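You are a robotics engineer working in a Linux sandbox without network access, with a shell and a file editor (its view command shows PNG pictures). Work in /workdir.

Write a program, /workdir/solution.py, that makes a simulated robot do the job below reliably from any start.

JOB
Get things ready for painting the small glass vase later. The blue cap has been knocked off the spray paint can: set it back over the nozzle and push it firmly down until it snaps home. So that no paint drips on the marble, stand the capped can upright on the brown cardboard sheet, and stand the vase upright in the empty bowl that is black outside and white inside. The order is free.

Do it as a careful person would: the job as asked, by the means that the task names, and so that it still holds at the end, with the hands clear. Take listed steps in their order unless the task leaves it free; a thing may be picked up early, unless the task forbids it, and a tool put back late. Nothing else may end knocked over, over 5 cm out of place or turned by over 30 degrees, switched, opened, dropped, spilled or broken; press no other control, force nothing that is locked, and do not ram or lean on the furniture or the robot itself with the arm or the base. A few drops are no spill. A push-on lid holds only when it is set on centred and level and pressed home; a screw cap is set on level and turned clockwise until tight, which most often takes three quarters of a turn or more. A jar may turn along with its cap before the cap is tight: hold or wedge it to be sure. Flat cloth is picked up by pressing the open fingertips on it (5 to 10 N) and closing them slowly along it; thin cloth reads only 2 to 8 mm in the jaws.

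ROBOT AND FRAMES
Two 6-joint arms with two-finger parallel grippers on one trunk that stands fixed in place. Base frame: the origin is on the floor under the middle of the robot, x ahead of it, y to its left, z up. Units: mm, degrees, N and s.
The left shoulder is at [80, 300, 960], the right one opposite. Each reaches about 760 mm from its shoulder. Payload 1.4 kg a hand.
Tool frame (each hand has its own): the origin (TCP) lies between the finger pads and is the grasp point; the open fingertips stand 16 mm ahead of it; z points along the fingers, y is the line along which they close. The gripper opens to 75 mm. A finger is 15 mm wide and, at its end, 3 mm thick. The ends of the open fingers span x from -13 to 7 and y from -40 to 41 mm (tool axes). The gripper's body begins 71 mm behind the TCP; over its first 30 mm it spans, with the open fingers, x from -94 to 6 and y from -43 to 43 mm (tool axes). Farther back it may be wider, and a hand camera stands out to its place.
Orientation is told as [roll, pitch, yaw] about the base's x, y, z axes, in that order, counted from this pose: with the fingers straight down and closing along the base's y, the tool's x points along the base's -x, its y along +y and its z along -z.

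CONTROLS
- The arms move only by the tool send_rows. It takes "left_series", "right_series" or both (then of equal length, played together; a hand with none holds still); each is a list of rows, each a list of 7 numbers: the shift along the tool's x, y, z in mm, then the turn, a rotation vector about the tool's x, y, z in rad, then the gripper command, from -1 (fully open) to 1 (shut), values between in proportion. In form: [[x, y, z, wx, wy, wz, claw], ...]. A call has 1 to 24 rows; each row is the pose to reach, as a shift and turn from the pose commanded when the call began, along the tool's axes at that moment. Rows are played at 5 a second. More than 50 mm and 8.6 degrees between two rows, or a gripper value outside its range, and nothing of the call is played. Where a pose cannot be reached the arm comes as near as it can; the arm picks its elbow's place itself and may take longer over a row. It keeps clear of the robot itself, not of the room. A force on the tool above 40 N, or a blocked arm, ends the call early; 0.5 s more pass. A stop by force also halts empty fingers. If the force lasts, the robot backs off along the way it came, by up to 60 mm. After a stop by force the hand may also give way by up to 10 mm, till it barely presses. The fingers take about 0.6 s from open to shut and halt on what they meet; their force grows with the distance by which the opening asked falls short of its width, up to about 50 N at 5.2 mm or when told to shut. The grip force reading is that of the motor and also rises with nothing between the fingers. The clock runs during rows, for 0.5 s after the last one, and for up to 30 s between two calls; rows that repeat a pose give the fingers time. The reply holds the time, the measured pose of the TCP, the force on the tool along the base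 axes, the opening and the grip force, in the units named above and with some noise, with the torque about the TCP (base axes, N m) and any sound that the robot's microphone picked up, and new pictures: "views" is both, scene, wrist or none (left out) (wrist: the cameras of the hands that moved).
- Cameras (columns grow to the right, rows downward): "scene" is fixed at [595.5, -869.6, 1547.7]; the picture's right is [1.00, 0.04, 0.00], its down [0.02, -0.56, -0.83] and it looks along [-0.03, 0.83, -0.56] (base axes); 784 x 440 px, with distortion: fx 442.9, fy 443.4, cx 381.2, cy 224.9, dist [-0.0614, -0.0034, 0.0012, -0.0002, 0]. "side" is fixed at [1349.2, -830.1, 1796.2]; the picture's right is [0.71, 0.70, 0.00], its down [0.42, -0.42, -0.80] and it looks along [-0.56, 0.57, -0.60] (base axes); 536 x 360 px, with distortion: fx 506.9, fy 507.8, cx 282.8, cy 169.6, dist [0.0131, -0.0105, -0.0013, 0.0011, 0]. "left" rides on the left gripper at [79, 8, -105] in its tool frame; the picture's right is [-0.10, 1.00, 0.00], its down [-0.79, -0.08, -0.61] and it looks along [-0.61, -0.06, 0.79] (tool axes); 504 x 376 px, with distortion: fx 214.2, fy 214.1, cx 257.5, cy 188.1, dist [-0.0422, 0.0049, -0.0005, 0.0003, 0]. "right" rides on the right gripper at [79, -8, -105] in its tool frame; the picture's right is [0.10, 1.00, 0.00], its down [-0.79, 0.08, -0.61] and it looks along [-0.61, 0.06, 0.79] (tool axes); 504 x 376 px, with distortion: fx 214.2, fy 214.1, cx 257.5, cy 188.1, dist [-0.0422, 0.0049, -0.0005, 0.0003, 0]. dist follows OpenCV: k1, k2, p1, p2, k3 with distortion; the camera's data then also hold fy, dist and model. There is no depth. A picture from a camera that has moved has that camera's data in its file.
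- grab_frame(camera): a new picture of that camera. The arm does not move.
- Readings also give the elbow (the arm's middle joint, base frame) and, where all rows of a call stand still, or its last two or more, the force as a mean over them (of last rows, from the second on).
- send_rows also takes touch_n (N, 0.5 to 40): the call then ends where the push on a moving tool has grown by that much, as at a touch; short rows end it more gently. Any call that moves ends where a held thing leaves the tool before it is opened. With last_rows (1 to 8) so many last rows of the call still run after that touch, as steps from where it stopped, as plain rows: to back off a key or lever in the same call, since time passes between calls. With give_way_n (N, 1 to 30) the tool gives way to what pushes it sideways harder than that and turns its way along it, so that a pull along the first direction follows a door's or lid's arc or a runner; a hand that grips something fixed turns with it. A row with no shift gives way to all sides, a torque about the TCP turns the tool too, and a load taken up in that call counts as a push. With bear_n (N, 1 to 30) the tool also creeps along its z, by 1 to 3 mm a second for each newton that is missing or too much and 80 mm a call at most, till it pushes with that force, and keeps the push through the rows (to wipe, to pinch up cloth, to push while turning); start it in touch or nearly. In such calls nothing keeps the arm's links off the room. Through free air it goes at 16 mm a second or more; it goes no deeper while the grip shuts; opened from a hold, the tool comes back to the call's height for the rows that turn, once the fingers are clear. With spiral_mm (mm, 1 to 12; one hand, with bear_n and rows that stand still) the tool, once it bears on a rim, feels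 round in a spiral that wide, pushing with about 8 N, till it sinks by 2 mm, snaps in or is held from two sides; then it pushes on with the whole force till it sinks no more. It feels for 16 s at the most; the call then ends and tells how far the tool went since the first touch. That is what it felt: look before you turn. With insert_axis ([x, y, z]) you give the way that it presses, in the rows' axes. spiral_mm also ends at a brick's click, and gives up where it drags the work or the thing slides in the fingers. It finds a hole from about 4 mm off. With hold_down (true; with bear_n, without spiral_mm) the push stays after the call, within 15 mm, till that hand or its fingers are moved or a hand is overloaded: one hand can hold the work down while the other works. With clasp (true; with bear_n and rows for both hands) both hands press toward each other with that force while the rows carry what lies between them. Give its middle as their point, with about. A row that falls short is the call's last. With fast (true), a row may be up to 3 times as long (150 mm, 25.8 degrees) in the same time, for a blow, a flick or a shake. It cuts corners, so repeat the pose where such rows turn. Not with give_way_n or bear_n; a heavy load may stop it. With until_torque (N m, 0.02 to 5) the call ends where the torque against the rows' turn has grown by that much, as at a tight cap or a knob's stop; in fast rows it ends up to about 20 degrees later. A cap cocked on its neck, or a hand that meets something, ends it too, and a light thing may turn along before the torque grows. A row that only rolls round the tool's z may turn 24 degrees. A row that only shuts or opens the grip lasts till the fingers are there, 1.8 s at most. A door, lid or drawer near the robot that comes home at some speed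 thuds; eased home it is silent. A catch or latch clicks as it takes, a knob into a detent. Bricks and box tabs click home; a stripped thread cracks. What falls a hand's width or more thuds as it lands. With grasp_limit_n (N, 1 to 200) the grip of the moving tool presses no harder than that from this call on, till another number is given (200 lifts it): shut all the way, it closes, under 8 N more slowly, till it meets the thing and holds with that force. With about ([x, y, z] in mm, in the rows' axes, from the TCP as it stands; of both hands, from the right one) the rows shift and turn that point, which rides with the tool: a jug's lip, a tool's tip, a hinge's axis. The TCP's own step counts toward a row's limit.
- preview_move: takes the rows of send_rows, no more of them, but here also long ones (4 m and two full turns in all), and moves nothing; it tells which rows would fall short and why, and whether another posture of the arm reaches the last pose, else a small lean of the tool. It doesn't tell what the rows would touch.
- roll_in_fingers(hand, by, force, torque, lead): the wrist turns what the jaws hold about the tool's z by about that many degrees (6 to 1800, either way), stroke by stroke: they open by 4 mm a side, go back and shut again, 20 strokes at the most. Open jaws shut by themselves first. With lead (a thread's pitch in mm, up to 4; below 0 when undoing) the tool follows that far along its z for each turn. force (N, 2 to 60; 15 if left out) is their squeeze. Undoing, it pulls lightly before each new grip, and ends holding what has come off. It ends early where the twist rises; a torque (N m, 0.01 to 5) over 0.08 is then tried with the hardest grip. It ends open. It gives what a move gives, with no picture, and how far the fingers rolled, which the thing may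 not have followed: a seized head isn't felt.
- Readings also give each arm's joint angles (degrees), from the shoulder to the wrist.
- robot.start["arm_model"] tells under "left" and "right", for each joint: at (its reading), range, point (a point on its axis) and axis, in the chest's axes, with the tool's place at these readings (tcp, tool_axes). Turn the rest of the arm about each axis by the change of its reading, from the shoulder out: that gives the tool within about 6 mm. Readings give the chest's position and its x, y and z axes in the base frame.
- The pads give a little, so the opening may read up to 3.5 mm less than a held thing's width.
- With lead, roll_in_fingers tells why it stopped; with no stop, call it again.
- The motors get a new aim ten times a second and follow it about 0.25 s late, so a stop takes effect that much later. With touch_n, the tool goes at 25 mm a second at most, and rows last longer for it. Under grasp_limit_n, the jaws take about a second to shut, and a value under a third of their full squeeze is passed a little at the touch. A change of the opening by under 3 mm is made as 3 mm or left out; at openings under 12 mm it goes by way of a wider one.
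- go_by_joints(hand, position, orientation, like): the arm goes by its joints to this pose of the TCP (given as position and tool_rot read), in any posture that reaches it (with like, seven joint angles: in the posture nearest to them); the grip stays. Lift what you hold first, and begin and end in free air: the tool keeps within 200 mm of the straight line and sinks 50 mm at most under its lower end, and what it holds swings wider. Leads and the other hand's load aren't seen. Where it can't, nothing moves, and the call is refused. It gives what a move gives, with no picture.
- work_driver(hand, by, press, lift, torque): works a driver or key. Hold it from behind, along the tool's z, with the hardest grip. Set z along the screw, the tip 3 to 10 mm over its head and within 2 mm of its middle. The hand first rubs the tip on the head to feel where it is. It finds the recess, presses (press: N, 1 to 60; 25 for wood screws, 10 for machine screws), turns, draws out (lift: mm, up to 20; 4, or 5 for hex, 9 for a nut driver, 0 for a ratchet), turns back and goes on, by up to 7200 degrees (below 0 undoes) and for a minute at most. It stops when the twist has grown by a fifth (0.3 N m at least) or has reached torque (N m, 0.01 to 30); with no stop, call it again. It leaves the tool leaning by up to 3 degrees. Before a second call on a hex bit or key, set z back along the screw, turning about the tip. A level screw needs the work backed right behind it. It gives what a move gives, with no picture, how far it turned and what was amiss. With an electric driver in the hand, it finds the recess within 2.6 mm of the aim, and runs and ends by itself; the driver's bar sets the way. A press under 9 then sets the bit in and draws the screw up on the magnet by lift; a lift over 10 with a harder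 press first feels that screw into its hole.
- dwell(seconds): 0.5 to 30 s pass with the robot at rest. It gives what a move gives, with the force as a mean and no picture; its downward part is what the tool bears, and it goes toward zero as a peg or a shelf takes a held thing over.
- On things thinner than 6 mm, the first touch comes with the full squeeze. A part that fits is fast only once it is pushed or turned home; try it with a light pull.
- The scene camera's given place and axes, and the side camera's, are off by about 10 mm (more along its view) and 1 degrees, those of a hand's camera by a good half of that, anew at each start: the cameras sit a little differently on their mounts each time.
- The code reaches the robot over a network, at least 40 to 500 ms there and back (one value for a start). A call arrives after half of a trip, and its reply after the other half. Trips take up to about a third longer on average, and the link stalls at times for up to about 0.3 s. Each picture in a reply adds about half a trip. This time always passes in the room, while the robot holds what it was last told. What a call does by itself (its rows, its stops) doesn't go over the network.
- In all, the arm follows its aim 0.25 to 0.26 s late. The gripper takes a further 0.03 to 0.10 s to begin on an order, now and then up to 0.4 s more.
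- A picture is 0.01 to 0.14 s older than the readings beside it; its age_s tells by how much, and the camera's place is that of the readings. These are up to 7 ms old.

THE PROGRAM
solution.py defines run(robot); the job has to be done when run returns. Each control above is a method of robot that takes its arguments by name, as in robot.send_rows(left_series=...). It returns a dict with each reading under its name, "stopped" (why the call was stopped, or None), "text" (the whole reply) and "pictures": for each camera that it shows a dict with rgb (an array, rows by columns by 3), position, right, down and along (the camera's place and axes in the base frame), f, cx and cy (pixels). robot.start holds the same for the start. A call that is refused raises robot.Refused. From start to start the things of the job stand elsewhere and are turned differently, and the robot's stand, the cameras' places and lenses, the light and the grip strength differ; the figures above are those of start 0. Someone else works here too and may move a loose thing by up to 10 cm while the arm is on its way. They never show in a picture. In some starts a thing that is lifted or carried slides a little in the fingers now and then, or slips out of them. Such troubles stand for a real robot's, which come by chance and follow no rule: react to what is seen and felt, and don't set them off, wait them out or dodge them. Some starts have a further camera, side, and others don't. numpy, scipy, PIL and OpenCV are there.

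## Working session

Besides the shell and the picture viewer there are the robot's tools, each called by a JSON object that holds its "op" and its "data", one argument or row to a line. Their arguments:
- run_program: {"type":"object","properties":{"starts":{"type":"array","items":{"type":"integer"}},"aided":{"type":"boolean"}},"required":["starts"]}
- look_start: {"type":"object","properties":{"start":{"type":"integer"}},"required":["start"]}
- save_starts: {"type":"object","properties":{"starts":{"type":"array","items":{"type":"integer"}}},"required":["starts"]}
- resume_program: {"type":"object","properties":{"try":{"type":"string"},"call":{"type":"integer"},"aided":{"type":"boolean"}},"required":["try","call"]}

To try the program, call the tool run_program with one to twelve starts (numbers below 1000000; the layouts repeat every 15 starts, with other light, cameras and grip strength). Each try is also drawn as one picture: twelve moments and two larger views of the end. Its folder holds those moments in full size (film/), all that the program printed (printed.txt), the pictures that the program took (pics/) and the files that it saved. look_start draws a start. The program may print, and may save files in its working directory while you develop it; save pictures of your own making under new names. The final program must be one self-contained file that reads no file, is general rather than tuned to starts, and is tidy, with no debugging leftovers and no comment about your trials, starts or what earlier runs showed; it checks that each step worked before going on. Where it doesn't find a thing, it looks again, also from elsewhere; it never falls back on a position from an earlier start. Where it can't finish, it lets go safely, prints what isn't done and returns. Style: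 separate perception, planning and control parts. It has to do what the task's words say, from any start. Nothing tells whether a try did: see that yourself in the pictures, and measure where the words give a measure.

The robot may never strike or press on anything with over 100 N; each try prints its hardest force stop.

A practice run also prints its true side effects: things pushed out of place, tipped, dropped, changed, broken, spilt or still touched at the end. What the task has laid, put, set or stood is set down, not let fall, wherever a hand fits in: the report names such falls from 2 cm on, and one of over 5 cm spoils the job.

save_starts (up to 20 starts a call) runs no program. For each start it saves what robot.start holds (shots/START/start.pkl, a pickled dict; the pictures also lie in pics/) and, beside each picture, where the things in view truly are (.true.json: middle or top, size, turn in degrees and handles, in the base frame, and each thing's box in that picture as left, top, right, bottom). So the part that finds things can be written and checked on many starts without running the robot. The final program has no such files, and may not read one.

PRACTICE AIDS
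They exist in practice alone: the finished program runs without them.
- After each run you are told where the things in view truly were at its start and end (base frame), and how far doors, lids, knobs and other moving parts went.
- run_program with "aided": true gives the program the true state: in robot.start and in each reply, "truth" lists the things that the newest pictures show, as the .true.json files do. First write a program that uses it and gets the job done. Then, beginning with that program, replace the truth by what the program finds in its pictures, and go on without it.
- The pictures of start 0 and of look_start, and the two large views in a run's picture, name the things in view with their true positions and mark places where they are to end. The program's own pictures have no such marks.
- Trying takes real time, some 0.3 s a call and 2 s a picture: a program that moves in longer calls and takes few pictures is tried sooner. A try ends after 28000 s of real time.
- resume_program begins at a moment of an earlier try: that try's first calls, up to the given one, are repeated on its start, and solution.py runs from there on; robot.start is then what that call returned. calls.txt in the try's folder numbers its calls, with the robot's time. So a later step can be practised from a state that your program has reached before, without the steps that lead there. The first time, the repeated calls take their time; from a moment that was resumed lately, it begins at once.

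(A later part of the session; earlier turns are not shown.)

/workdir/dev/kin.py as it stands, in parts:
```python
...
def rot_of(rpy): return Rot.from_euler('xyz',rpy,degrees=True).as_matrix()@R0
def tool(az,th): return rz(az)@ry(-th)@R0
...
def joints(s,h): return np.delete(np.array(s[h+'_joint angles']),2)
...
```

View /workdir/pics/hands.png

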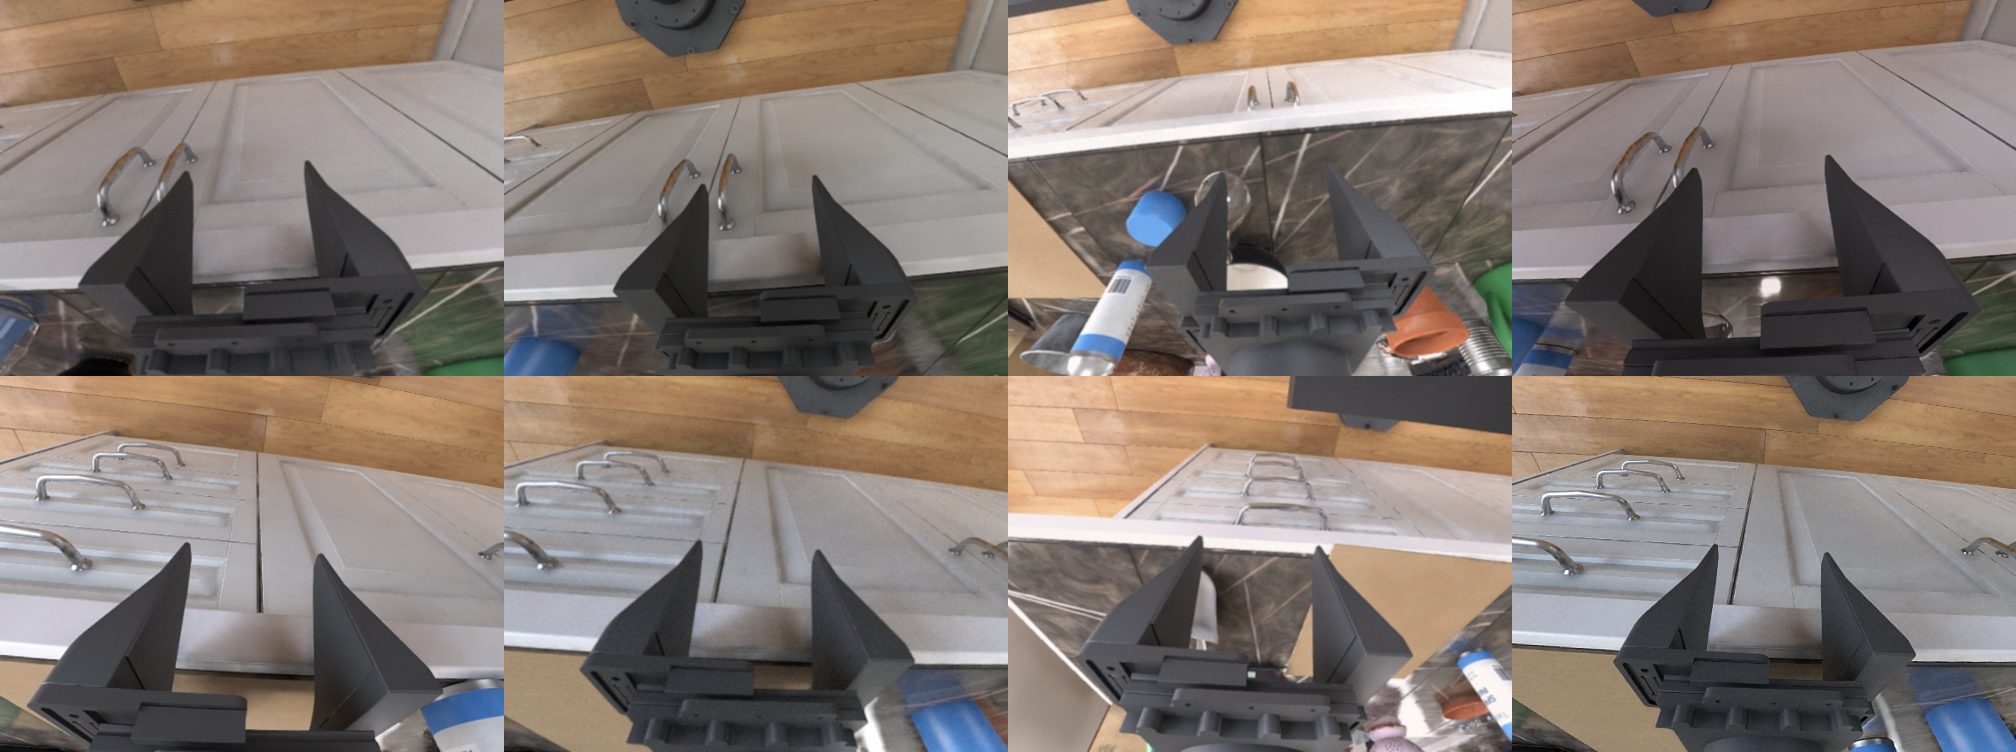

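```bash
cd /workdir/dev; cat > rig.py <<'E'
import numpy as np, pickle
from kin import *
np.set_printoptions(precision=1,suppress=True,linewidth=160)
class Rig:
    def __init__(s,robot):
        s.r=robot; s.s=robot.start; s.g={'left':-1,'right':-1}; s.shots=[]; s.log=[]
        s.truth={}; s.upd(robot.start)
    def upd(s,r):
        for t in r.get('truth',[]): s.truth[t['name']]=t
    def pose(s,h): return np.array(s.s[h+'_position']),rot_of(s.s[h+'_tool_rot'])
    def rows(s,h,p,R,step=30,hold=0):
        p0,Ra=s.pose(h); d=Ra.T@(np.array(p)-p0); w=Rot.from_matrix(Ra.T@R).as_rotvec()
        n=int(min(24-hold,max(1,np.ceil(np.linalg.norm(d)/step),np.ceil(np.degrees(np.linalg.norm(w))/6))))
        rows=[list(d*k/n)+list(w*k/n)+[s.g[h]] for k in range(1,n+1)]
        return rows+[rows[-1]]*hold
    def send(s,h,rows,**k):
        s.s=s.r.send_rows(**{h+'_series':rows},**k); s.upd(s.s)
        s.log.append((h,rows,k,{a:b for a,b in s.s.items() if a not in('pictures','truth')}))
        ex=[l for l in s.s['text'].split('\n') if not l.startswith(('time','left_','right_','chest')) and 'allow a turn' not in l]
        if ex: print('   >>',ex)
        return s.s
    def go(s,h,p,R,n=1,step=30,v=False,hold=0,**k):
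        for i in range(n):
            s.send(h,s.rows(h,p,R,step,hold),**k)
            q,Q=s.pose(h)
            if v or s.s['stopped']: print(h,'t',s.s['time'],'err',q-p,np.degrees(Rot.from_matrix(Q@R.T).as_rotvec()),joints(s.s,h),s.s[h+'_contact_force'],s.s['stopped'])
        return s.s
    def grip(s,h,g,n=4,**k):
        s.g[h]=g; s.send(h,[[0,0,0,0,0,0,g]]*n,**k); return s.s[h+'_opening']
    def shot(s,cam,tag):
        r=s.r.grab_frame(camera=cam); s.upd(r)
        d=dict(tag=tag,cam=cam,pic=r['pictures'][cam],read={a:b for a,b in s.s.items() if a not in('pictures','truth','text')},truth=dict(s.truth))
        s.shots.append(d); return d
    def save(s): pickle.dump(dict(shots=s.shots,log=s.log),open('data.pkl','wb'))
    def at(s,n): return np.array(s.truth[n]['centre'])
def az_of(h,p): return np.degrees(np.arctan2(p[1]-(300 if h=='left' else -300),p[0]-60))
def ahead(az): return np.array([np.cos(np.radians(az)),np.sin(np.radians(az)),0])
def sh(h): return np.array([60,300. if h=='left' else -300,0])
Z=np.array([0,0,1.])
E
cd ..; cat > solution.py <<'E'
import sys; sys.path.insert(0,'/workdir/dev')
from rig import *
def run(robot):
    a=Rig(robot)
    for h in('right','left'):
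        a.shot(h,'open'); a.grip(h,0); a.shot(h,'half'); a.grip(h,1); a.shot(h,'shut'); a.grip(h,-1)
    for h in('right','left'):
        p,R=a.pose(h)
        a.go(h,[min(p[0],330),p[1],1010],tool(0,10)); a.go(h,sh(h)+[260,0,1140],tool(0,33),n=2); a.shot(h,'look0')
    a.shot('scene','look')
    for h,az in(('right',30),('left',-25)):
        a.go(h,sh(h)+260*ahead(az)+1140*Z,tool(az,33),n=2); a.shot(h,'look1')
        a.go(h,sh(h)+[260,0,1140],tool(0,33))
    for h,n,th,z in(('right','spray paint can',70,1025),('left','bud vase',75,1005)):
        c=a.at(n); az=az_of(h,c); c[2]=z
        a.go(h,c-170*ahead(az)+100*Z,tool(az,50),n=2); a.shot(h,n+' far')
        a.go(h,c-130*ahead(az)+30*Z,tool(az,th),n=2); a.shot(h,n+' mid')
        a.go(h,c-75*ahead(az),tool(az,th),n=3); a.shot(h,n+' near')
        a.go(h,c-170*ahead(az)+100*Z,tool(az,50))
    h='left'; c=a.at('cereal bowl'); az=az_of(h,c); c[2]=1130
    a.go(h,c-170*ahead(az),tool(az,50),n=2); a.shot(h,'bowl')
    c=a.at('lid'); az=az_of(h,c); c[2]=1100
    a.go(h,c-170*ahead(az),tool(az,45),n=2); a.shot(h,'cap')
    a.save()
E
```

```text
(no output)
```

{"op": "run_program", "data": {
  "starts": [2,10],
  "aided": true
}}

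```text
start 2: the program ran to its end; ended at 56 s after 57 calls; force stops 0; side effects: none; picture: runs/003_start2/film.png
truly, at the start (base frame, mm): spray paint can middle [604.0, -118.0, 998.0], turned 162.0 degrees; spray card top [602.0, -376.0, 913.0], turned -179.0 degrees; bud vase middle [523.0, 183.0, 968.0], turned -102.0 degrees; cereal bowl middle [685.0, 194.0, 944.0], turned 51.0 degrees; scrap cardboard sheet middle [602.0, -376.0, 912.0], turned -179.0 degrees; lid middle [570.0, -20.0, 933.0], turned -90.0 degrees; spray button middle [604.0, -118.0, 1096.0], slid to -0.0 (shut 0.0, open 3.0); left pot cupboard door middle [502.0, 381.0, 484.0], turned to 0.0 degrees (shut 0.0, open 108.0)
truly, at the end (base frame, mm): spray paint can middle [604.0, -118.0, 998.0], turned 162.0 degrees; spray card top [602.0, -376.0, 913.0], turned -179.0 degrees; bud vase middle [523.0, 183.0, 968.0], turned -102.0 degrees; cereal bowl middle [685.0, 194.0, 944.0], turned 51.0 degrees; spray button middle [604.0, -118.0, 1096.0], slid to -0.0 (shut 0.0, open 3.0); lid middle [570.0, -20.0, 933.0], turned -90.0 degrees; scrap cardboard sheet middle [602.0, -376.0, 912.0], turned -179.0 degrees
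truly, parts that move: spray button slides from 0 (shut) to 3 (open) mm: -0 at the start, -0 to -0 on the way, -0 at the end; left pot cupboard door turns from 0 (shut) to 108 (open) degrees: 0 at the start, 0 to 0 on the way, 0 at the end

start 10: the program ran to its end; ended at 58 s after 57 calls; force stops 0; side effects: none; picture: runs/003_start10/film.png
truly, at the start (base frame, mm): spray paint can middle [669.0, -108.0, 998.0], turned -70.0 degrees; spray card top [645.0, -345.0, 913.0], turned 0.0 degrees; bud vase middle [558.0, 185.0, 968.0], turned 149.0 degrees; cereal bowl middle [709.0, 83.0, 944.0], turned -84.0 degrees; scrap cardboard sheet middle [645.0, -345.0, 912.0], turned 0.0 degrees; lid middle [570.0, -20.0, 933.0], turned -90.0 degrees; spray button middle [669.0, -108.0, 1096.0], slid to -0.0 (shut 0.0, open 3.0); top tool unit drawer middle [699.0, -567.0, 771.0], slid to 0.0 (shut 0.0, open 475.0); left pot cupboard door middle [502.0, 381.0, 484.0], turned to 0.0 degrees (shut 0.0, open 108.0); potting scoop middle [600.0, -700.0, 931.0], turned 0.0 degrees
truly, at the end (base frame, mm): spray paint can middle [669.0, -108.0, 998.0], turned -70.0 degrees; spray card top [645.0, -345.0, 913.0], turned 0.0 degrees; bud vase middle [558.0, 185.0, 968.0], turned 149.0 degrees; cereal bowl middle [709.0, 83.0, 944.0], turned -84.0 degrees; spray button middle [669.0, -108.0, 1096.0], slid to -0.0 (shut 0.0, open 3.0); lid middle [570.0, -20.0, 933.0], turned -90.0 degrees; scrap cardboard sheet middle [645.0, -345.0, 912.0], turned 0.0 degrees
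truly, parts that move: spray button slides from 0 (shut) to 3 (open) mm: -0 at the start, -0 to -0 on the way, -0 at the end; top tool unit drawer slides from 0 (shut) to 475 (open) mm: 0 at the start, 0 to 0 on the way, 0 at the end; left pot cupboard door turns from 0 (shut) to 108 (open) degrees: 0 at the start, 0 to 0 on the way, 0 at the end
```

```bash
cd /workdir; cat runs/003_start2/printed.txt | head -20; cat > dev/sheet.py <<'E'
import sys,pickle,numpy as np,cv2
def sheet(shots,out,cols=4,flip=True,w=504,h=376):
    rows=(len(shots)+cols-1)//cols
    W=np.zeros((rows*h,cols*w,3),np.uint8)
    for i,s in enumerate(shots):
        im=s['pic']['rgb']
        if flip and s['cam'] in('left','right'): im=im[::-1,::-1]
        im=cv2.resize(np.ascontiguousarray(im),(w,h),interpolation=cv2.INTER_AREA)
        cv2.putText(im,f"{s.get('i',i)} {s['cam']} {s['tag']}",(4,h-6),0,.5,(255,255,0),1)
        W[i//cols*h:i//cols*h+h,i%cols*w:i%cols*w+w]=im
    cv2.imwrite(out,W[...,::-1])
if __name__=='__main__':
    S=pickle.load(open(sys.argv[1]+'/data.pkl','rb'))['shots']
    for i,s in enumerate(S): s['i']=i
    if len(sys.argv)>2: S=[S[i] for i in eval(sys.argv[2])]
    sheet(S,'/workdir/pics/sheet.png',cols=int(sys.argv[3]) if len(sys.argv)>3 else 4)
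E
python3 dev/sheet.py runs/003_start10 "[6,7,9,10,11,12,13,14,15,16,17,18]"
```

```text
(no output)
```

View /workdir/pics/sheet.png

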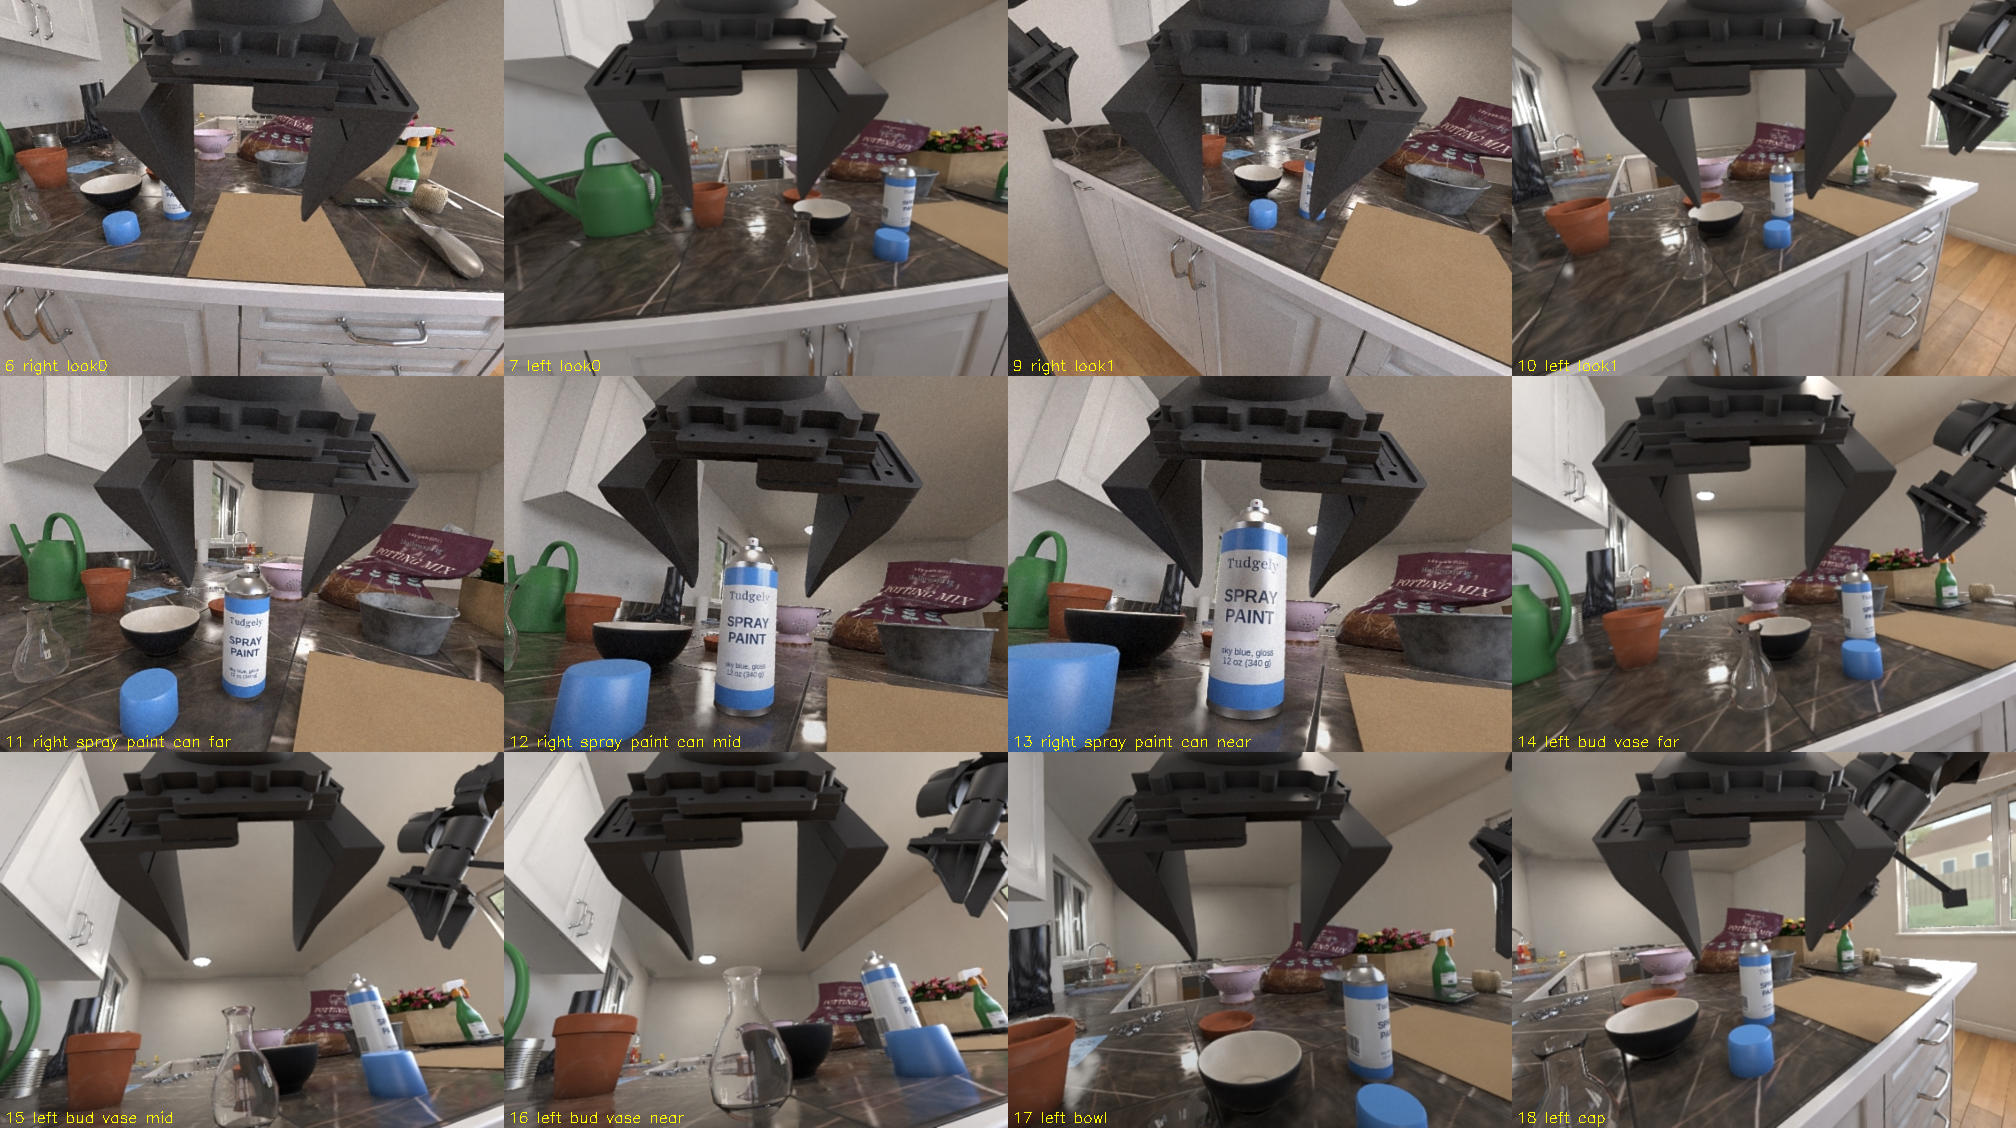

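```bash
cd /workdir; python3 - <<'E'
import pickle,cv2,numpy as np
S=pickle.load(open('runs/003_start10/data.pkl','rb'))['shots']
def c(i,x0,y0,x1,y1,k):
    im=np.ascontiguousarray(S[i]['pic']['rgb'][::-1,::-1][y0:y1,x0:x1,::-1]); return cv2.resize(im,None,fx=k,fy=k,interpolation=cv2.INTER_CUBIC)
a=c(13,185,110,305,350,4); b=c(16,190,205,310,365,6); d=c(16,70,10,400,250,4)
cv2.imwrite('pics/z.png',np.hstack([a,b]))
cv2.imwrite('pics/z2.png',d)
E
```

```text
(no output)
```

View /workdir/pics/z.png

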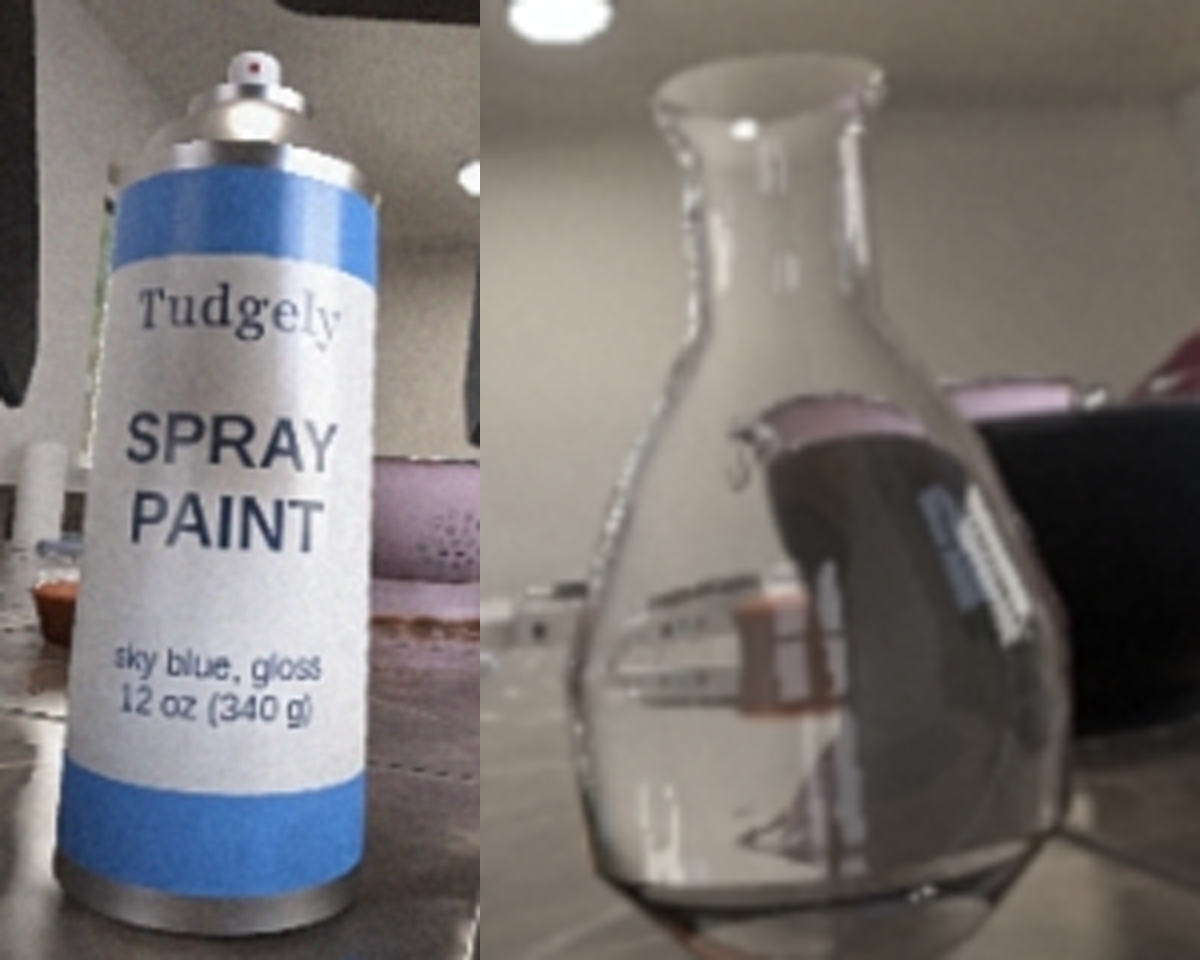

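View /workdir/pics/z2.png

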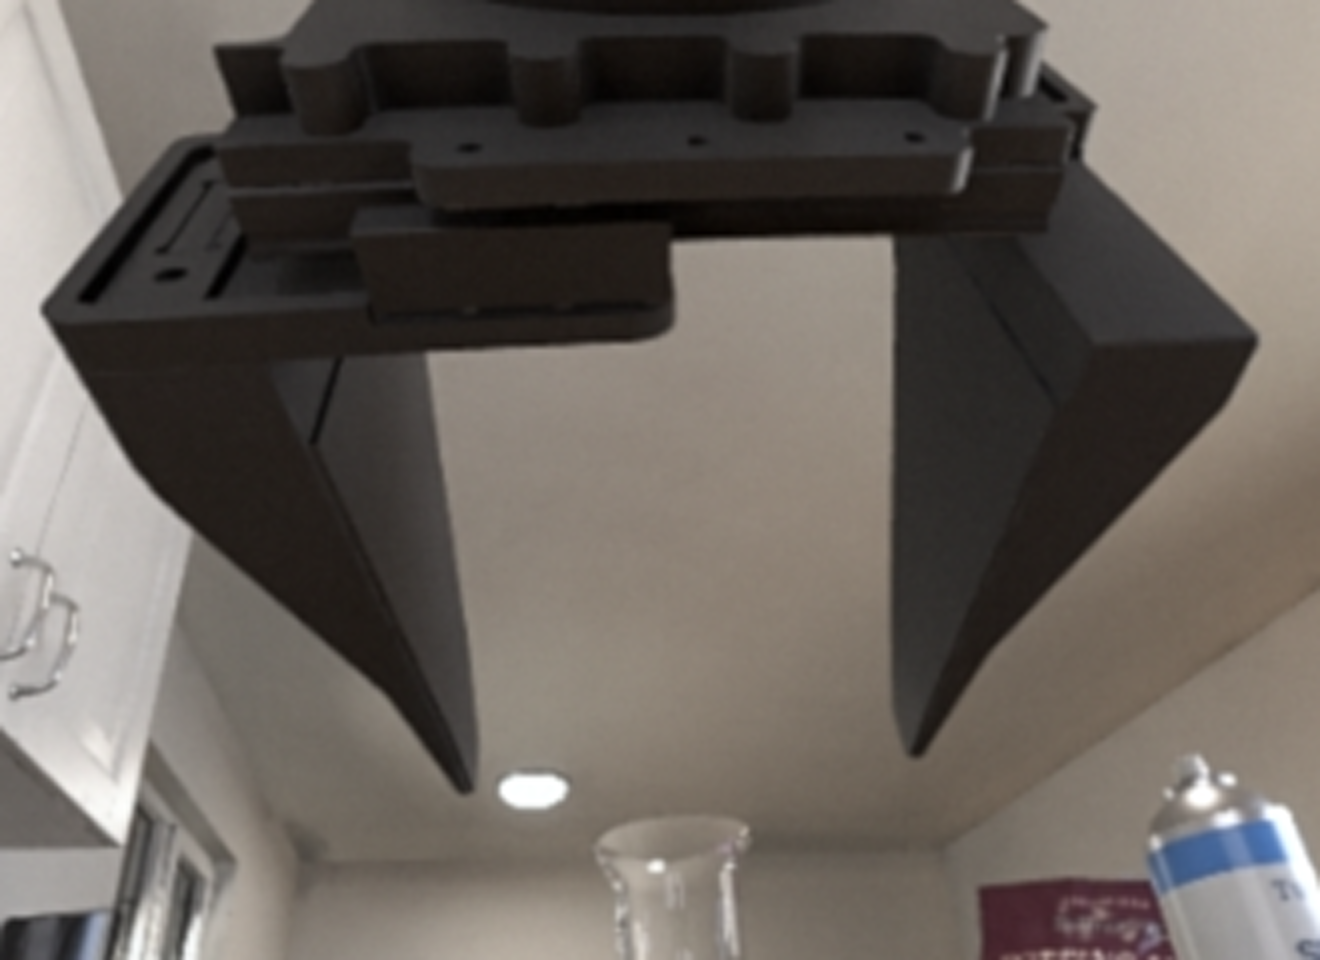

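```bash
cd /workdir/dev; cat > vis.py <<'E'
import numpy as np, cv2
from scipy.spatial.transform import Rotation as Rot
UP=np.array([0,0,1.])
def unit(v): return v/np.linalg.norm(v,axis=-1,keepdims=True)
def turn(w): return Rot.from_rotvec(w).as_matrix()
class View:
    def __init__(s,pic):
        s.rgb=pic['rgb'].astype(np.float32); s.eye=np.array(pic['position'],float)
        s.axes=Rot.from_matrix(np.array([pic['right'],pic['down'],pic['along']],float).T).as_matrix()
        s.f=np.array([pic['f'],pic.get('fy',pic['f'])]); s.c=np.array([pic['cx'],pic['cy']]); s.dist=np.array(pic.get('dist',np.zeros(5)),float)
        s.size=np.array(s.rgb.shape[1::-1])
    def project(s,P):
        q=(P-s.eye)@s.axes; z=np.maximum(q[...,2],1e-3); x=np.clip(q[...,0]/z,-2,2); y=np.clip(q[...,1]/z,-2,2)
        k1,k2,p1,p2,k3=s.dist; r2=x*x+y*y; g=1+r2*(k1+r2*(k2+r2*k3))
        return np.stack([x*g+2*p1*x*y+p2*(r2+2*x*x),y*g+p1*(r2+2*y*y)+2*p2*x*y],-1)*s.f+s.c
    def ray(s,uv):
        K=np.array([[s.f[0],0,s.c[0]],[0,s.f[1],s.c[1]],[0,0,1]])
        q=cv2.undistortPoints(np.array(uv,float).reshape(-1,1,2),K,s.dist).reshape(-1,2)
        return unit(np.c_[q,np.ones(len(q))]@s.axes.T)
def sample(img,uv):
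    sh=uv.shape[:-1]; m=uv.reshape(-1,sh[-1],2).astype(np.float32)
    return cv2.remap(img,m,None,cv2.INTER_LINEAR,borderMode=cv2.BORDER_REPLICATE).reshape(sh+img.shape[2:])
E
cd ..; python3 - <<'E'
import sys; sys.path.insert(0,'dev')
import pickle,json,numpy as np
from vis import *
# colour statistics at true places
for s in range(20):
    d=pickle.load(open(f'shots/{s}/start.pkl','rb'))
    for c in ['scene']:
        v=View(d['pictures'][c]); th={t['name']:t for t in json.load(open(f'shots/{s}/pics/000_{c}.true.json'))['things']}
        out=[]
        for n,dz in(('lid',5),('cereal bowl',25),('scrap cardboard sheet',0)):
            if n not in th: continue
            b=th[n]['box']; u=int((b[0]+b[2])/2); w=int((b[1]+b[3])/2)-(4 if n=='cereal bowl' else 0)
            uv=v.project(np.array(th[n]['centre']))
            out.append(f"{n[:6]} {np.median(v.rgb[w-4:w+5,u-4:u+5].reshape(-1,3),0)} d={np.round(uv-[u,w])}")
        print(s,*out)
E
```

```text
0 lid [105. 160. 236.] d=[-1. -8.] cereal [234. 226. 224.] d=[-1.  1.] scrap  [183. 151. 122.] d=[-12. -18.]
1 lid [ 98. 154. 225.] d=[-6.  0.] cereal [235. 233. 229.] d=[-5. 11.] scrap  [199. 171. 139.] d=[-22.  -1.]
2 lid [ 72. 115. 169.] d=[-3.  1.] cereal [210. 193. 170.] d=[-9. 10.] scrap  [197. 163. 124.] d=[-13. -22.]
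3 lid [ 82. 127. 187.] d=[ 4. -2.] cereal [199. 189. 182.] d=[3. 6.] scrap  [174. 146. 117.] d=[  1. -11.]
4 lid [ 83. 128. 180.] d=[ 8. -7.] cereal [163. 155. 140.] d=[9. 2.] scrap  [160. 137. 105.] d=[  8. -11.]
5 lid [ 95. 139. 199.] d=[1. 5.] cereal [185. 172. 160.] d=[ 4. 15.] scrap  [176. 146. 115.] d=[13. -1.]
6 lid [ 96. 147. 214.] d=[-7.  1.] cereal [217. 209. 202.] d=[-7. 10.] scrap  [185. 156. 126.] d=[-14. -11.]
7 lid [ 83. 114. 147.] d=[13. -8.] cereal [195. 189. 180.] d=[9. 1.] scrap  [166. 141. 111.] d=[  5. -22.]
8 lid [ 92. 145. 212.] d=[-11.   3.] cereal [179. 175. 166.] d=[-14.   8.] scrap  [179. 155. 126.] d=[-0. -4.]
9 lid [ 81. 129. 191.] d=[ 3. -2.] cereal [182. 177. 167.] d=[1. 8.] scrap  [163. 139. 109.] d=[ 10. -13.]
10 lid [ 86. 127. 179.] d=[-0.  8.] cereal [207. 188. 172.] d=[-1. 18.] scrap  [167. 134. 101.] d=[-12.   0.]
11 lid [ 86. 139. 203.] d=[ 2. -2.] cereal [190. 183. 176.] d=[2. 7.] scrap  [162. 136. 106.] d=[-4.  1.]
12 lid [ 77. 124. 181.] d=[-5. -1.] cereal [185. 183. 176.] d=[-5.  8.] scrap  [153. 132. 104.] d=[-18.   2.]
13 lid [ 93. 147. 215.] d=[ 1. 11.] cereal [211. 203. 197.] d=[ 3. 21.] scrap  [178. 150. 119.] d=[ 3. -2.]
14 lid [ 75. 124. 185.] d=[  3. -13.] cereal [169. 163. 159.] d=[ 3. -4.] scrap  [147. 126. 102.] d=[ -5. -21.]
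15 lid [ 95. 149. 218.] d=[4. 2.] cereal [212. 204. 198.] d=[ 3. 10.] scrap  [181. 152. 122.] d=[-1. -6.]
16 lid [ 83. 126. 178.] d=[-1. -7.] cereal [164. 158. 145.] d=[4. 5.] scrap  [153. 132. 103.] d=[ 16. -13.]
17 lid [ 83. 130. 194.] d=[-3. -5.] cereal [183. 177. 173.] d=[-2.  3.] scrap  [156. 132. 106.] d=[ -8. -27.]
18 lid [123. 199. 255.] d=[6. 2.] cereal [255. 255. 255.] d=[ 7. 11.] scrap  [246. 218. 181.] d=[  0. -14.]
19 lid [ 75. 116. 177.] d=[  5. -13.] cereal [160. 153. 150.] d=[ 9. -3.] scrap  [ 54.  89. 139.] d=[  7. -14.]
```

{"op": "save_starts", "data": {
  "starts": [20,21,22,23,24,25,26,27,28,29,30,31,32,33,34,35,36,37,38,39]
}}

```text
shots/20: start.pkl, pics/000_scene.true.json, pics/000_right.true.json, pics/000_left.true.json, pics/000_side.true.json
shots/21: start.pkl, pics/000_scene.true.json, pics/000_right.true.json, pics/000_left.true.json, pics/000_side.true.json
shots/22: start.pkl, pics/000_scene.true.json, pics/000_right.true.json, pics/000_left.true.json, pics/000_side.true.json
shots/23: start.pkl, pics/000_scene.true.json, pics/000_right.true.json, pics/000_left.true.json, pics/000_side.true.json
shots/24: start.pkl, pics/000_scene.true.json, pics/000_right.true.json, pics/000_left.true.json, pics/000_side.true.json
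shots/25: start.pkl, pics/000_scene.true.json, pics/000_right.true.json, pics/000_left.true.json, pics/000_side.true.json
shots/26: start.pkl, pics/000_scene.true.json, pics/000_right.true.json, pics/000_left.true.json, pics/000_side.true.json
shots/27: start.pkl, pics/000_scene.true.json, pics/000_right.true.json, pics/000_left.true.json, pics/000_side.true.json
shots/28: start.pkl, pics/000_scene.true.json, pics/000_right.true.json, pics/000_left.true.json, pics/000_side.true.json
shots/29: start.pkl, pics/000_scene.true.json, pics/000_right.true.json, pics/000_left.true.json, pics/000_side.true.json
shots/30: start.pkl, pics/000_scene.true.json, pics/000_right.true.json, pics/000_left.true.json, pics/000_side.true.json
shots/31: start.pkl, pics/000_scene.true.json, pics/000_right.true.json, pics/000_left.true.json, pics/000_side.true.json
shots/32: start.pkl, pics/000_scene.true.json, pics/000_right.true.json, pics/000_left.true.json, pics/000_side.true.json
shots/33: start.pkl, pics/000_scene.true.json, pics/000_right.true.json, pics/000_left.true.json, pics/000_side.true.json
shots/34: start.pkl, pics/000_scene.true.json, pics/000_right.true.json, pics/000_left.true.json, pics/000_side.true.json
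shots/35: start.pkl, pics/000_scene.true.json, pics/000_right.true.json, pics/000_left.true.json, pics/000_side.true.json
shots/36: start.pkl, pics/000_scene.true.json, pics/000_right.true.json, pics/000_left.true.json, pics/000_side.true.json
shots/37: start.pkl, pics/000_scene.true.json, pics/000_right.true.json, pics/000_left.true.json, pics/000_side.true.json
shots/38: start.pkl, pics/000_scene.true.json, pics/000_right.true.json, pics/000_left.true.json, pics/000_side.true.json
shots/39: start.pkl, pics/000_scene.true.json, pics/000_right.true.json, pics/000_left.true.json, pics/000_side.true.json
```

```bash
cd /workdir/dev; cat >> vis.py <<'E'

from scipy.ndimage import gaussian_filter1d
BLUE,BRIGHT,DARK,BROWN,ANY=range(5)
MIX=np.array([[-1,0,1],[1/3,1/3,1/3],[-1/3,-1/3,-1/3],[1,0,-1],[0,0,0]],np.float32)
WALL,CORNER,PAINT,RIM=range(4)
class Lathe:
    """rows: kind,z,r,phi,psi0,psi1,out_r,out_z,channel,tag"""
    def __init__(s,rows):
        a=np.array(rows,float); s.kind,s.z,s.r,s.phi,s.psi0,s.psi1,s.o_r,s.o_z=a.T[:8]; s.ch=a[:,8].astype(int); s.tag=a[:,9].astype(int)
    def outline(s,eye):
        d=np.hypot(eye[...,0],eye[...,1])[...,None]; h=eye[...,2:3]-s.z; az=np.arctan2(eye[...,1],eye[...,0])[...,None]
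        wall=s.kind==WALL
        c=(s.r-np.tan(np.where(wall,s.psi0,0))*h)/d
        phi=np.where(wall,s.phi*np.arccos(np.clip(c,-1,1)),s.phi)
        f=lambda psi:(np.cos(psi)*(d*np.cos(phi)-s.r)+np.sin(psi)*h)/np.hypot(d,h)
        f0,f1=f(s.psi0),f(s.psi1)
        ok=np.where(wall,abs(c)<1,np.where(s.kind==CORNER,f0*f1<0,np.where(s.kind==PAINT,f0>0.12,True)))
        e=np.stack([np.cos(az+phi),np.sin(az+phi),0*phi],-1)
        P=e*s.r[:,None]+UP*s.z[:,None]
        T=np.where(wall[:,None],UP*np.cos(s.psi0)[:,None]-e*np.sin(s.psi0)[:,None],np.cross(UP,e))
        return P,T,e*s.o_r[:,None]+UP*s.o_z[:,None],ok
def wall(z0,r0,z1,r1,ch,step=2.,tag=0):
    psi=np.arctan2(r0-r1,z1-z0); n=max(1,round(np.hypot(z1-z0,r1-r0)/step))
    return [(WALL,z0+t*(z1-z0),r0+t*(r1-r0),side,psi,psi,np.cos(psi),np.sin(psi),ch,tag) for t in (np.arange(n)+.5)/n for side in(-1,1)]
def ring(kind,z,r,psi0,psi1,out,ch,step=2.,tag=0):
    n=max(4,round(2*np.pi*r/step))
    return [(kind,z,r,p,psi0,psi1,*out,ch,tag) for p in (np.arange(n)+.5)/n*2*np.pi]
def solid(prof,ch,step=2.,tag=0):
    rows=[]; pr=np.array(prof,float)
    psi=[-np.pi/2]+list(np.arctan2(-np.diff(pr[:,1]),np.diff(pr[:,0])))+[np.pi/2]
    for i,(z,r) in enumerate(pr):
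        m=(psi[i]+psi[i+1])/2
        if psi[i+1]>psi[i]: rows+=ring(CORNER,z,r,psi[i],psi[i+1],(np.cos(m),np.sin(m)),ch,step,tag+2*i)
        if i+1<len(pr): rows+=wall(z,r,*pr[i+1],ch,step,tag+2*i+1)
    return rows
def band(z0,z1,r,step=2.,tag=0):
    return wall(z0+1,r,z1-1,r,BLUE,step,tag)+ring(PAINT,z0,r,0,0,(0,-1),BLUE,step,tag+1)+ring(PAINT,z1,r,0,0,(0,1),BLUE,step,tag+2)
def frame_of(axis):
    v=np.cross(UP,axis); n=np.linalg.norm(v)
    return turn(v/n*np.arctan2(n,axis[2])) if n>1e-9 else np.eye(3)
def normals(view,P,T,O):
    m=np.cross(P-view.eye,T); m=m*np.sign((m*O).sum(-1,keepdims=True))
    return unit(m@view.axes[:,:2]+1e-12)
def placed(view,model,p,Q):
    P,T,O,ok=model.outline((view.eye-p)@Q)
    P=P@Q.T+p; uv=view.project(P)
    ok=ok&(uv>3).all(-1)&(uv<view.size-4).all(-1)
    return P[ok],uv[ok],normals(view,P[ok],T[ok]@Q.T,O[ok]@Q.T),np.flatnonzero(ok)
def edges(view,uv,n,ch,sig):
    L=2.5*sig+2; t=np.arange(-L,L+.01,.5); side=n[:,::-1]*[1,-1]
    pr=sum(sample(view.rgb,uv[:,None]+t[:,None]*n[:,None]+k*side[:,None]) for k in(-.7,0,.7))/3
    g3=-gaussian_filter1d(pr,1.4,axis=1,order=1,mode='nearest')*2
    g=np.where((ch==ANY)[:,None],np.sqrt((g3**2).mean(-1)),(g3*MIX[ch][:,None]).sum(-1))
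    peak=(g[:,1:-1]>g[:,:-2])&(g[:,1:-1]>=g[:,2:])&(g[:,1:-1]>0)
    sc=np.where(peak,g[:,1:-1]*np.exp(-t[1:-1]**2/(2*(1.5*sig)**2)),0)
    j=sc.argmax(1)+1; i=np.arange(len(uv)); a,b,c=g[i,j-1],g[i,j],g[i,j+1]
    off=t[j]+.25*(a-c)/np.minimum(a-2*b+c,-1e-6)
    return np.clip(off,-L,L),np.where(sc.max(1)>0,b,0)
def fit(view,model,p,Q,sp=(30,30,30),sr=(5,5,5),sigs=(4,3,2,1.5,1,1,.7,.7),floor=6,pivot=None):
    p0,Q0=np.array(p,float),Q; p=p0.copy(); pivot=np.zeros(3) if pivot is None else np.array(pivot,float)
    W=1/np.r_[sp,np.radians(sr)]**2
    for sig in sigs:
        P,uv,n,idx=placed(view,model,p,Q)
        if len(P)<8: return None
        off,g=edges(view,uv,n,model.ch[idx],sig)
        c=p+Q@pivot
        J=np.stack([((view.project(P+e*.1)-uv)*n).sum(-1)/.1 for e in np.eye(3)],-1); J=np.c_[J,np.cross(P-c,J)]
        x0=np.r_[c-p0-Q0@pivot,Rot.from_matrix(Q@Q0.T).as_rotvec()]; dx=np.zeros(6)
        for k in range(3):
            r=off-J@dx; w=g**2/(g**2+floor**2)/(1+(r/sig)**2)**2/max(sig,1)**2
            H=J.T@(J*w[:,None])+np.diag(W); dx=np.linalg.solve(H,J.T@(w*off)-W*x0)
        Q=turn(dx[3:])@Q; p=c+dx[:3]-Q@pivot
    r=off-J@dx; good=(abs(r)<1)&(g>floor)
    return dict(p=p,Q=Q,axis=Q[:,2],sup=good.mean(),n=good.sum(),rms=np.sqrt((r[good]**2).mean()) if good.any() else 9,sd=np.sqrt(np.diag(np.linalg.inv(H))),uv=uv,nrm=n,r=r,g=g,idx=idx,P=P,J=J,w=w)
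def draw(view,fits,k=3,box=None,flip=False):
    im=cv2.resize(view.rgb.astype(np.uint8),None,fx=k,fy=k,interpolation=cv2.INTER_CUBIC)
    for f in fits:
        for (u,v),r,g in zip(f['uv'],f['r'],f['g']):
            cv2.circle(im,(int((u+.5)*k),int((v+.5)*k)),1,(0,255,0) if abs(r)<1 and g>3 else (255,0,0),-1)
    if box is not None:
        b=np.clip(np.array(box)*k,0,None).astype(int); im=im[b[1]:b[3],b[0]:b[2]]
    return np.ascontiguousarray((im[::-1,::-1] if flip else im)[...,::-1])
E
cd ..; cat > dev/t1.py <<'E'
import sys; sys.path.insert(0,'/workdir/dev')
import pickle
from vis import *
np.set_printoptions(precision=2,suppress=True,linewidth=160)
def can(b): return Lathe(band(b[0],b[1],33,tag=0)+band(b[2],b[3],33,tag=3)+ring(CORNER,0,33,-np.pi/2,0,(.7,-.7),ANY,tag=6))
b=[7,27,125,145]
ims=[]
for run in('003_start2','003_start10'):
  S=pickle.load(open(f'runs/{run}/data.pkl','rb'))['shots']
  for i in(11,12,13):
    s=S[i]; v=View(s['pic']); p=np.array(s['truth']['spray paint can']['centre']); p[2]=910
    f=fit(v,can(b),p,np.eye(3),sigs=(16,12,8,6,4,3,3,2,2,2),pivot=(0,0,80))
    m=can(b)
    print(run,i,f['p']-p,np.degrees(f['axis'][:2]),f['sup'],f['rms'],[round(np.median(f['r'][m.tag[f['idx']]==t]),2) for t in range(7)])
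    c=f['uv'].mean(0); im=draw(v,[f],3,(c[0]-55,0,c[0]+55,280),True); ims.append(im)
cv2.imwrite('pics/z.png',np.hstack(ims))
E
python3 dev/t1.py
```

```text
003_start2 11 [ 2.58 14.19 26.9 ] [-2.09 -1.8 ] 0.7076923076923077 0.3697623012171997 [np.float64(0.41), np.float64(0.08), np.float64(-2.1), np.float64(-0.24), np.float64(-0.26), np.float64(-0.22), np.float64(-2.4)]
003_start2 12 [-2.58  6.17 26.94] [-2.45 -1.26] 0.7692307692307693 0.49012888104746055 [np.float64(-0.57), np.float64(0.48), np.float64(-4.25), np.float64(-0.49), np.float64(-0.42), np.float64(-0.1), np.float64(-0.45)]
003_start2 13 [-2.86  5.17 23.84] [-2.89 -1.48] 0.74 0.5748483267217361 [np.float64(-0.58), np.float64(0.74), np.float64(-5.67), np.float64(-0.66), np.float64(-0.57), np.float64(-0.18), np.float64(-0.53)]
003_start10 11 [11.84  5.72 20.43] [-3.36  0.78] 0.6576923076923077 0.3137252032165051 [np.float64(0.33), np.float64(-0.06), np.float64(-2.09), np.float64(-0.28), np.float64(-0.2), np.float64(-0.14), np.float64(-3.43)]
003_start10 12 [ 6.42  3.38 22.19] [-3.51  0.91] 0.7538461538461538 0.490199875860868 [np.float64(-0.53), np.float64(0.5), np.float64(-4.24), np.float64(-0.62), np.float64(-0.33), np.float64(-0.08), np.float64(-0.56)]
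003_start10 13 [ 5.77  3.82 18.51] [-4.    0.76] 0.716 0.5359650626048102 [np.float64(-0.74), np.float64(0.74), np.float64(-5.38), np.float64(-0.57), np.float64(-0.45), np.float64(-0.16), np.float64(-0.58)]
```

View /workdir/pics/z.png

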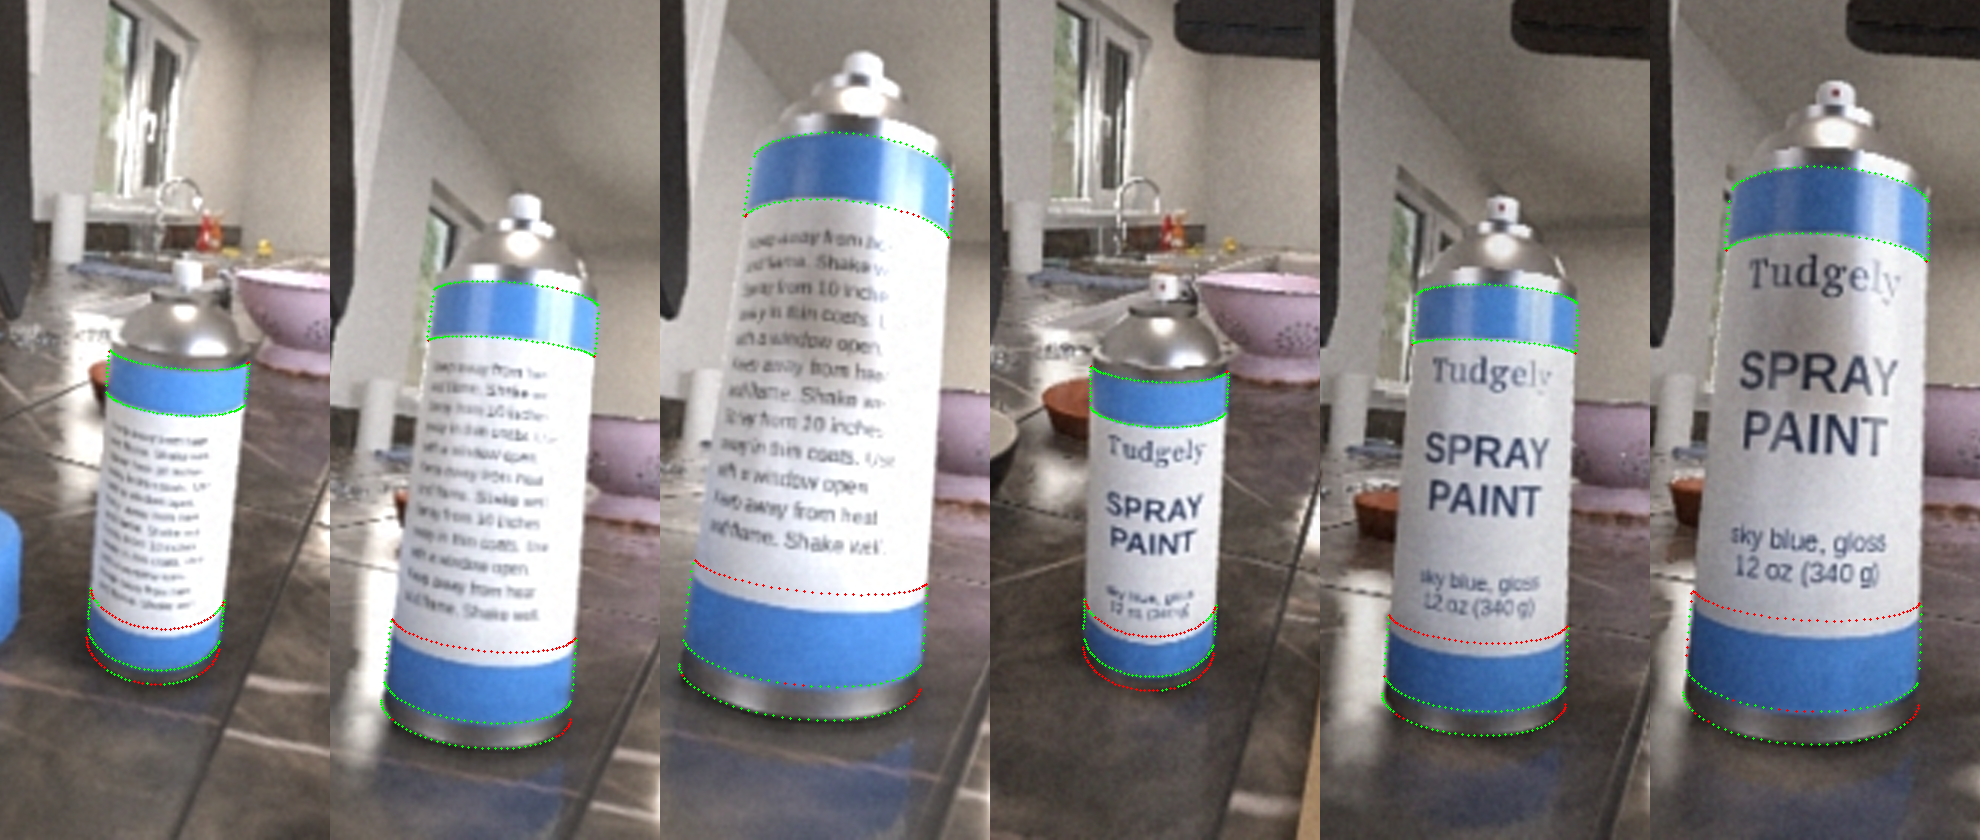

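```bash
cd /workdir; cat > solution.py <<'E'
import sys; sys.path.insert(0,'/workdir/dev')
from rig import *
def run(robot):
    a=Rig(robot)
    for h in('right','left'):
        p,R=a.pose(h)
        a.go(h,[min(p[0],330),p[1],1010],tool(0,10)); a.go(h,sh(h)+[260,0,1140],tool(0,33))
    for h in('right','left'):
        a.go(h,sh(h)+[380,0,1230],tool(0,85),n=2)
        a.shot(h,'open'); print(a.grip(h,-.4)); a.shot(h,'g-.4'); print(a.grip(h,.3)); a.shot(h,'g.3');  print(a.grip(h,1)); a.shot(h,'shut'); print(a.grip(h,-1))
    for h,az in(('right',20),('left',-20)):
        a.go(h,sh(h)+330*ahead(az)+1120*Z,tool(az,30),n=2); a.shot(h,'look')
    for h,n,views in(('right','lid',[(130,1080,35),(90,1020,45),(60,975,50)]),('left','bud vase',[(130,1100,35),(80,1070,45),(70,1030,55),(60,1010,70)]),('left','cereal bowl',[(110,1110,50)])):
        c=a.at(n); az=az_of(h,c)
        for back,z,th in views:
            c[2]=z; a.go(h,c-back*ahead(az),tool(az,th),n=2); a.shot(h,n)
        c[2]=1130; a.go(h,c-200*ahead(az),tool(az,50))
    a.save()
E
```

```text
(no output)
```

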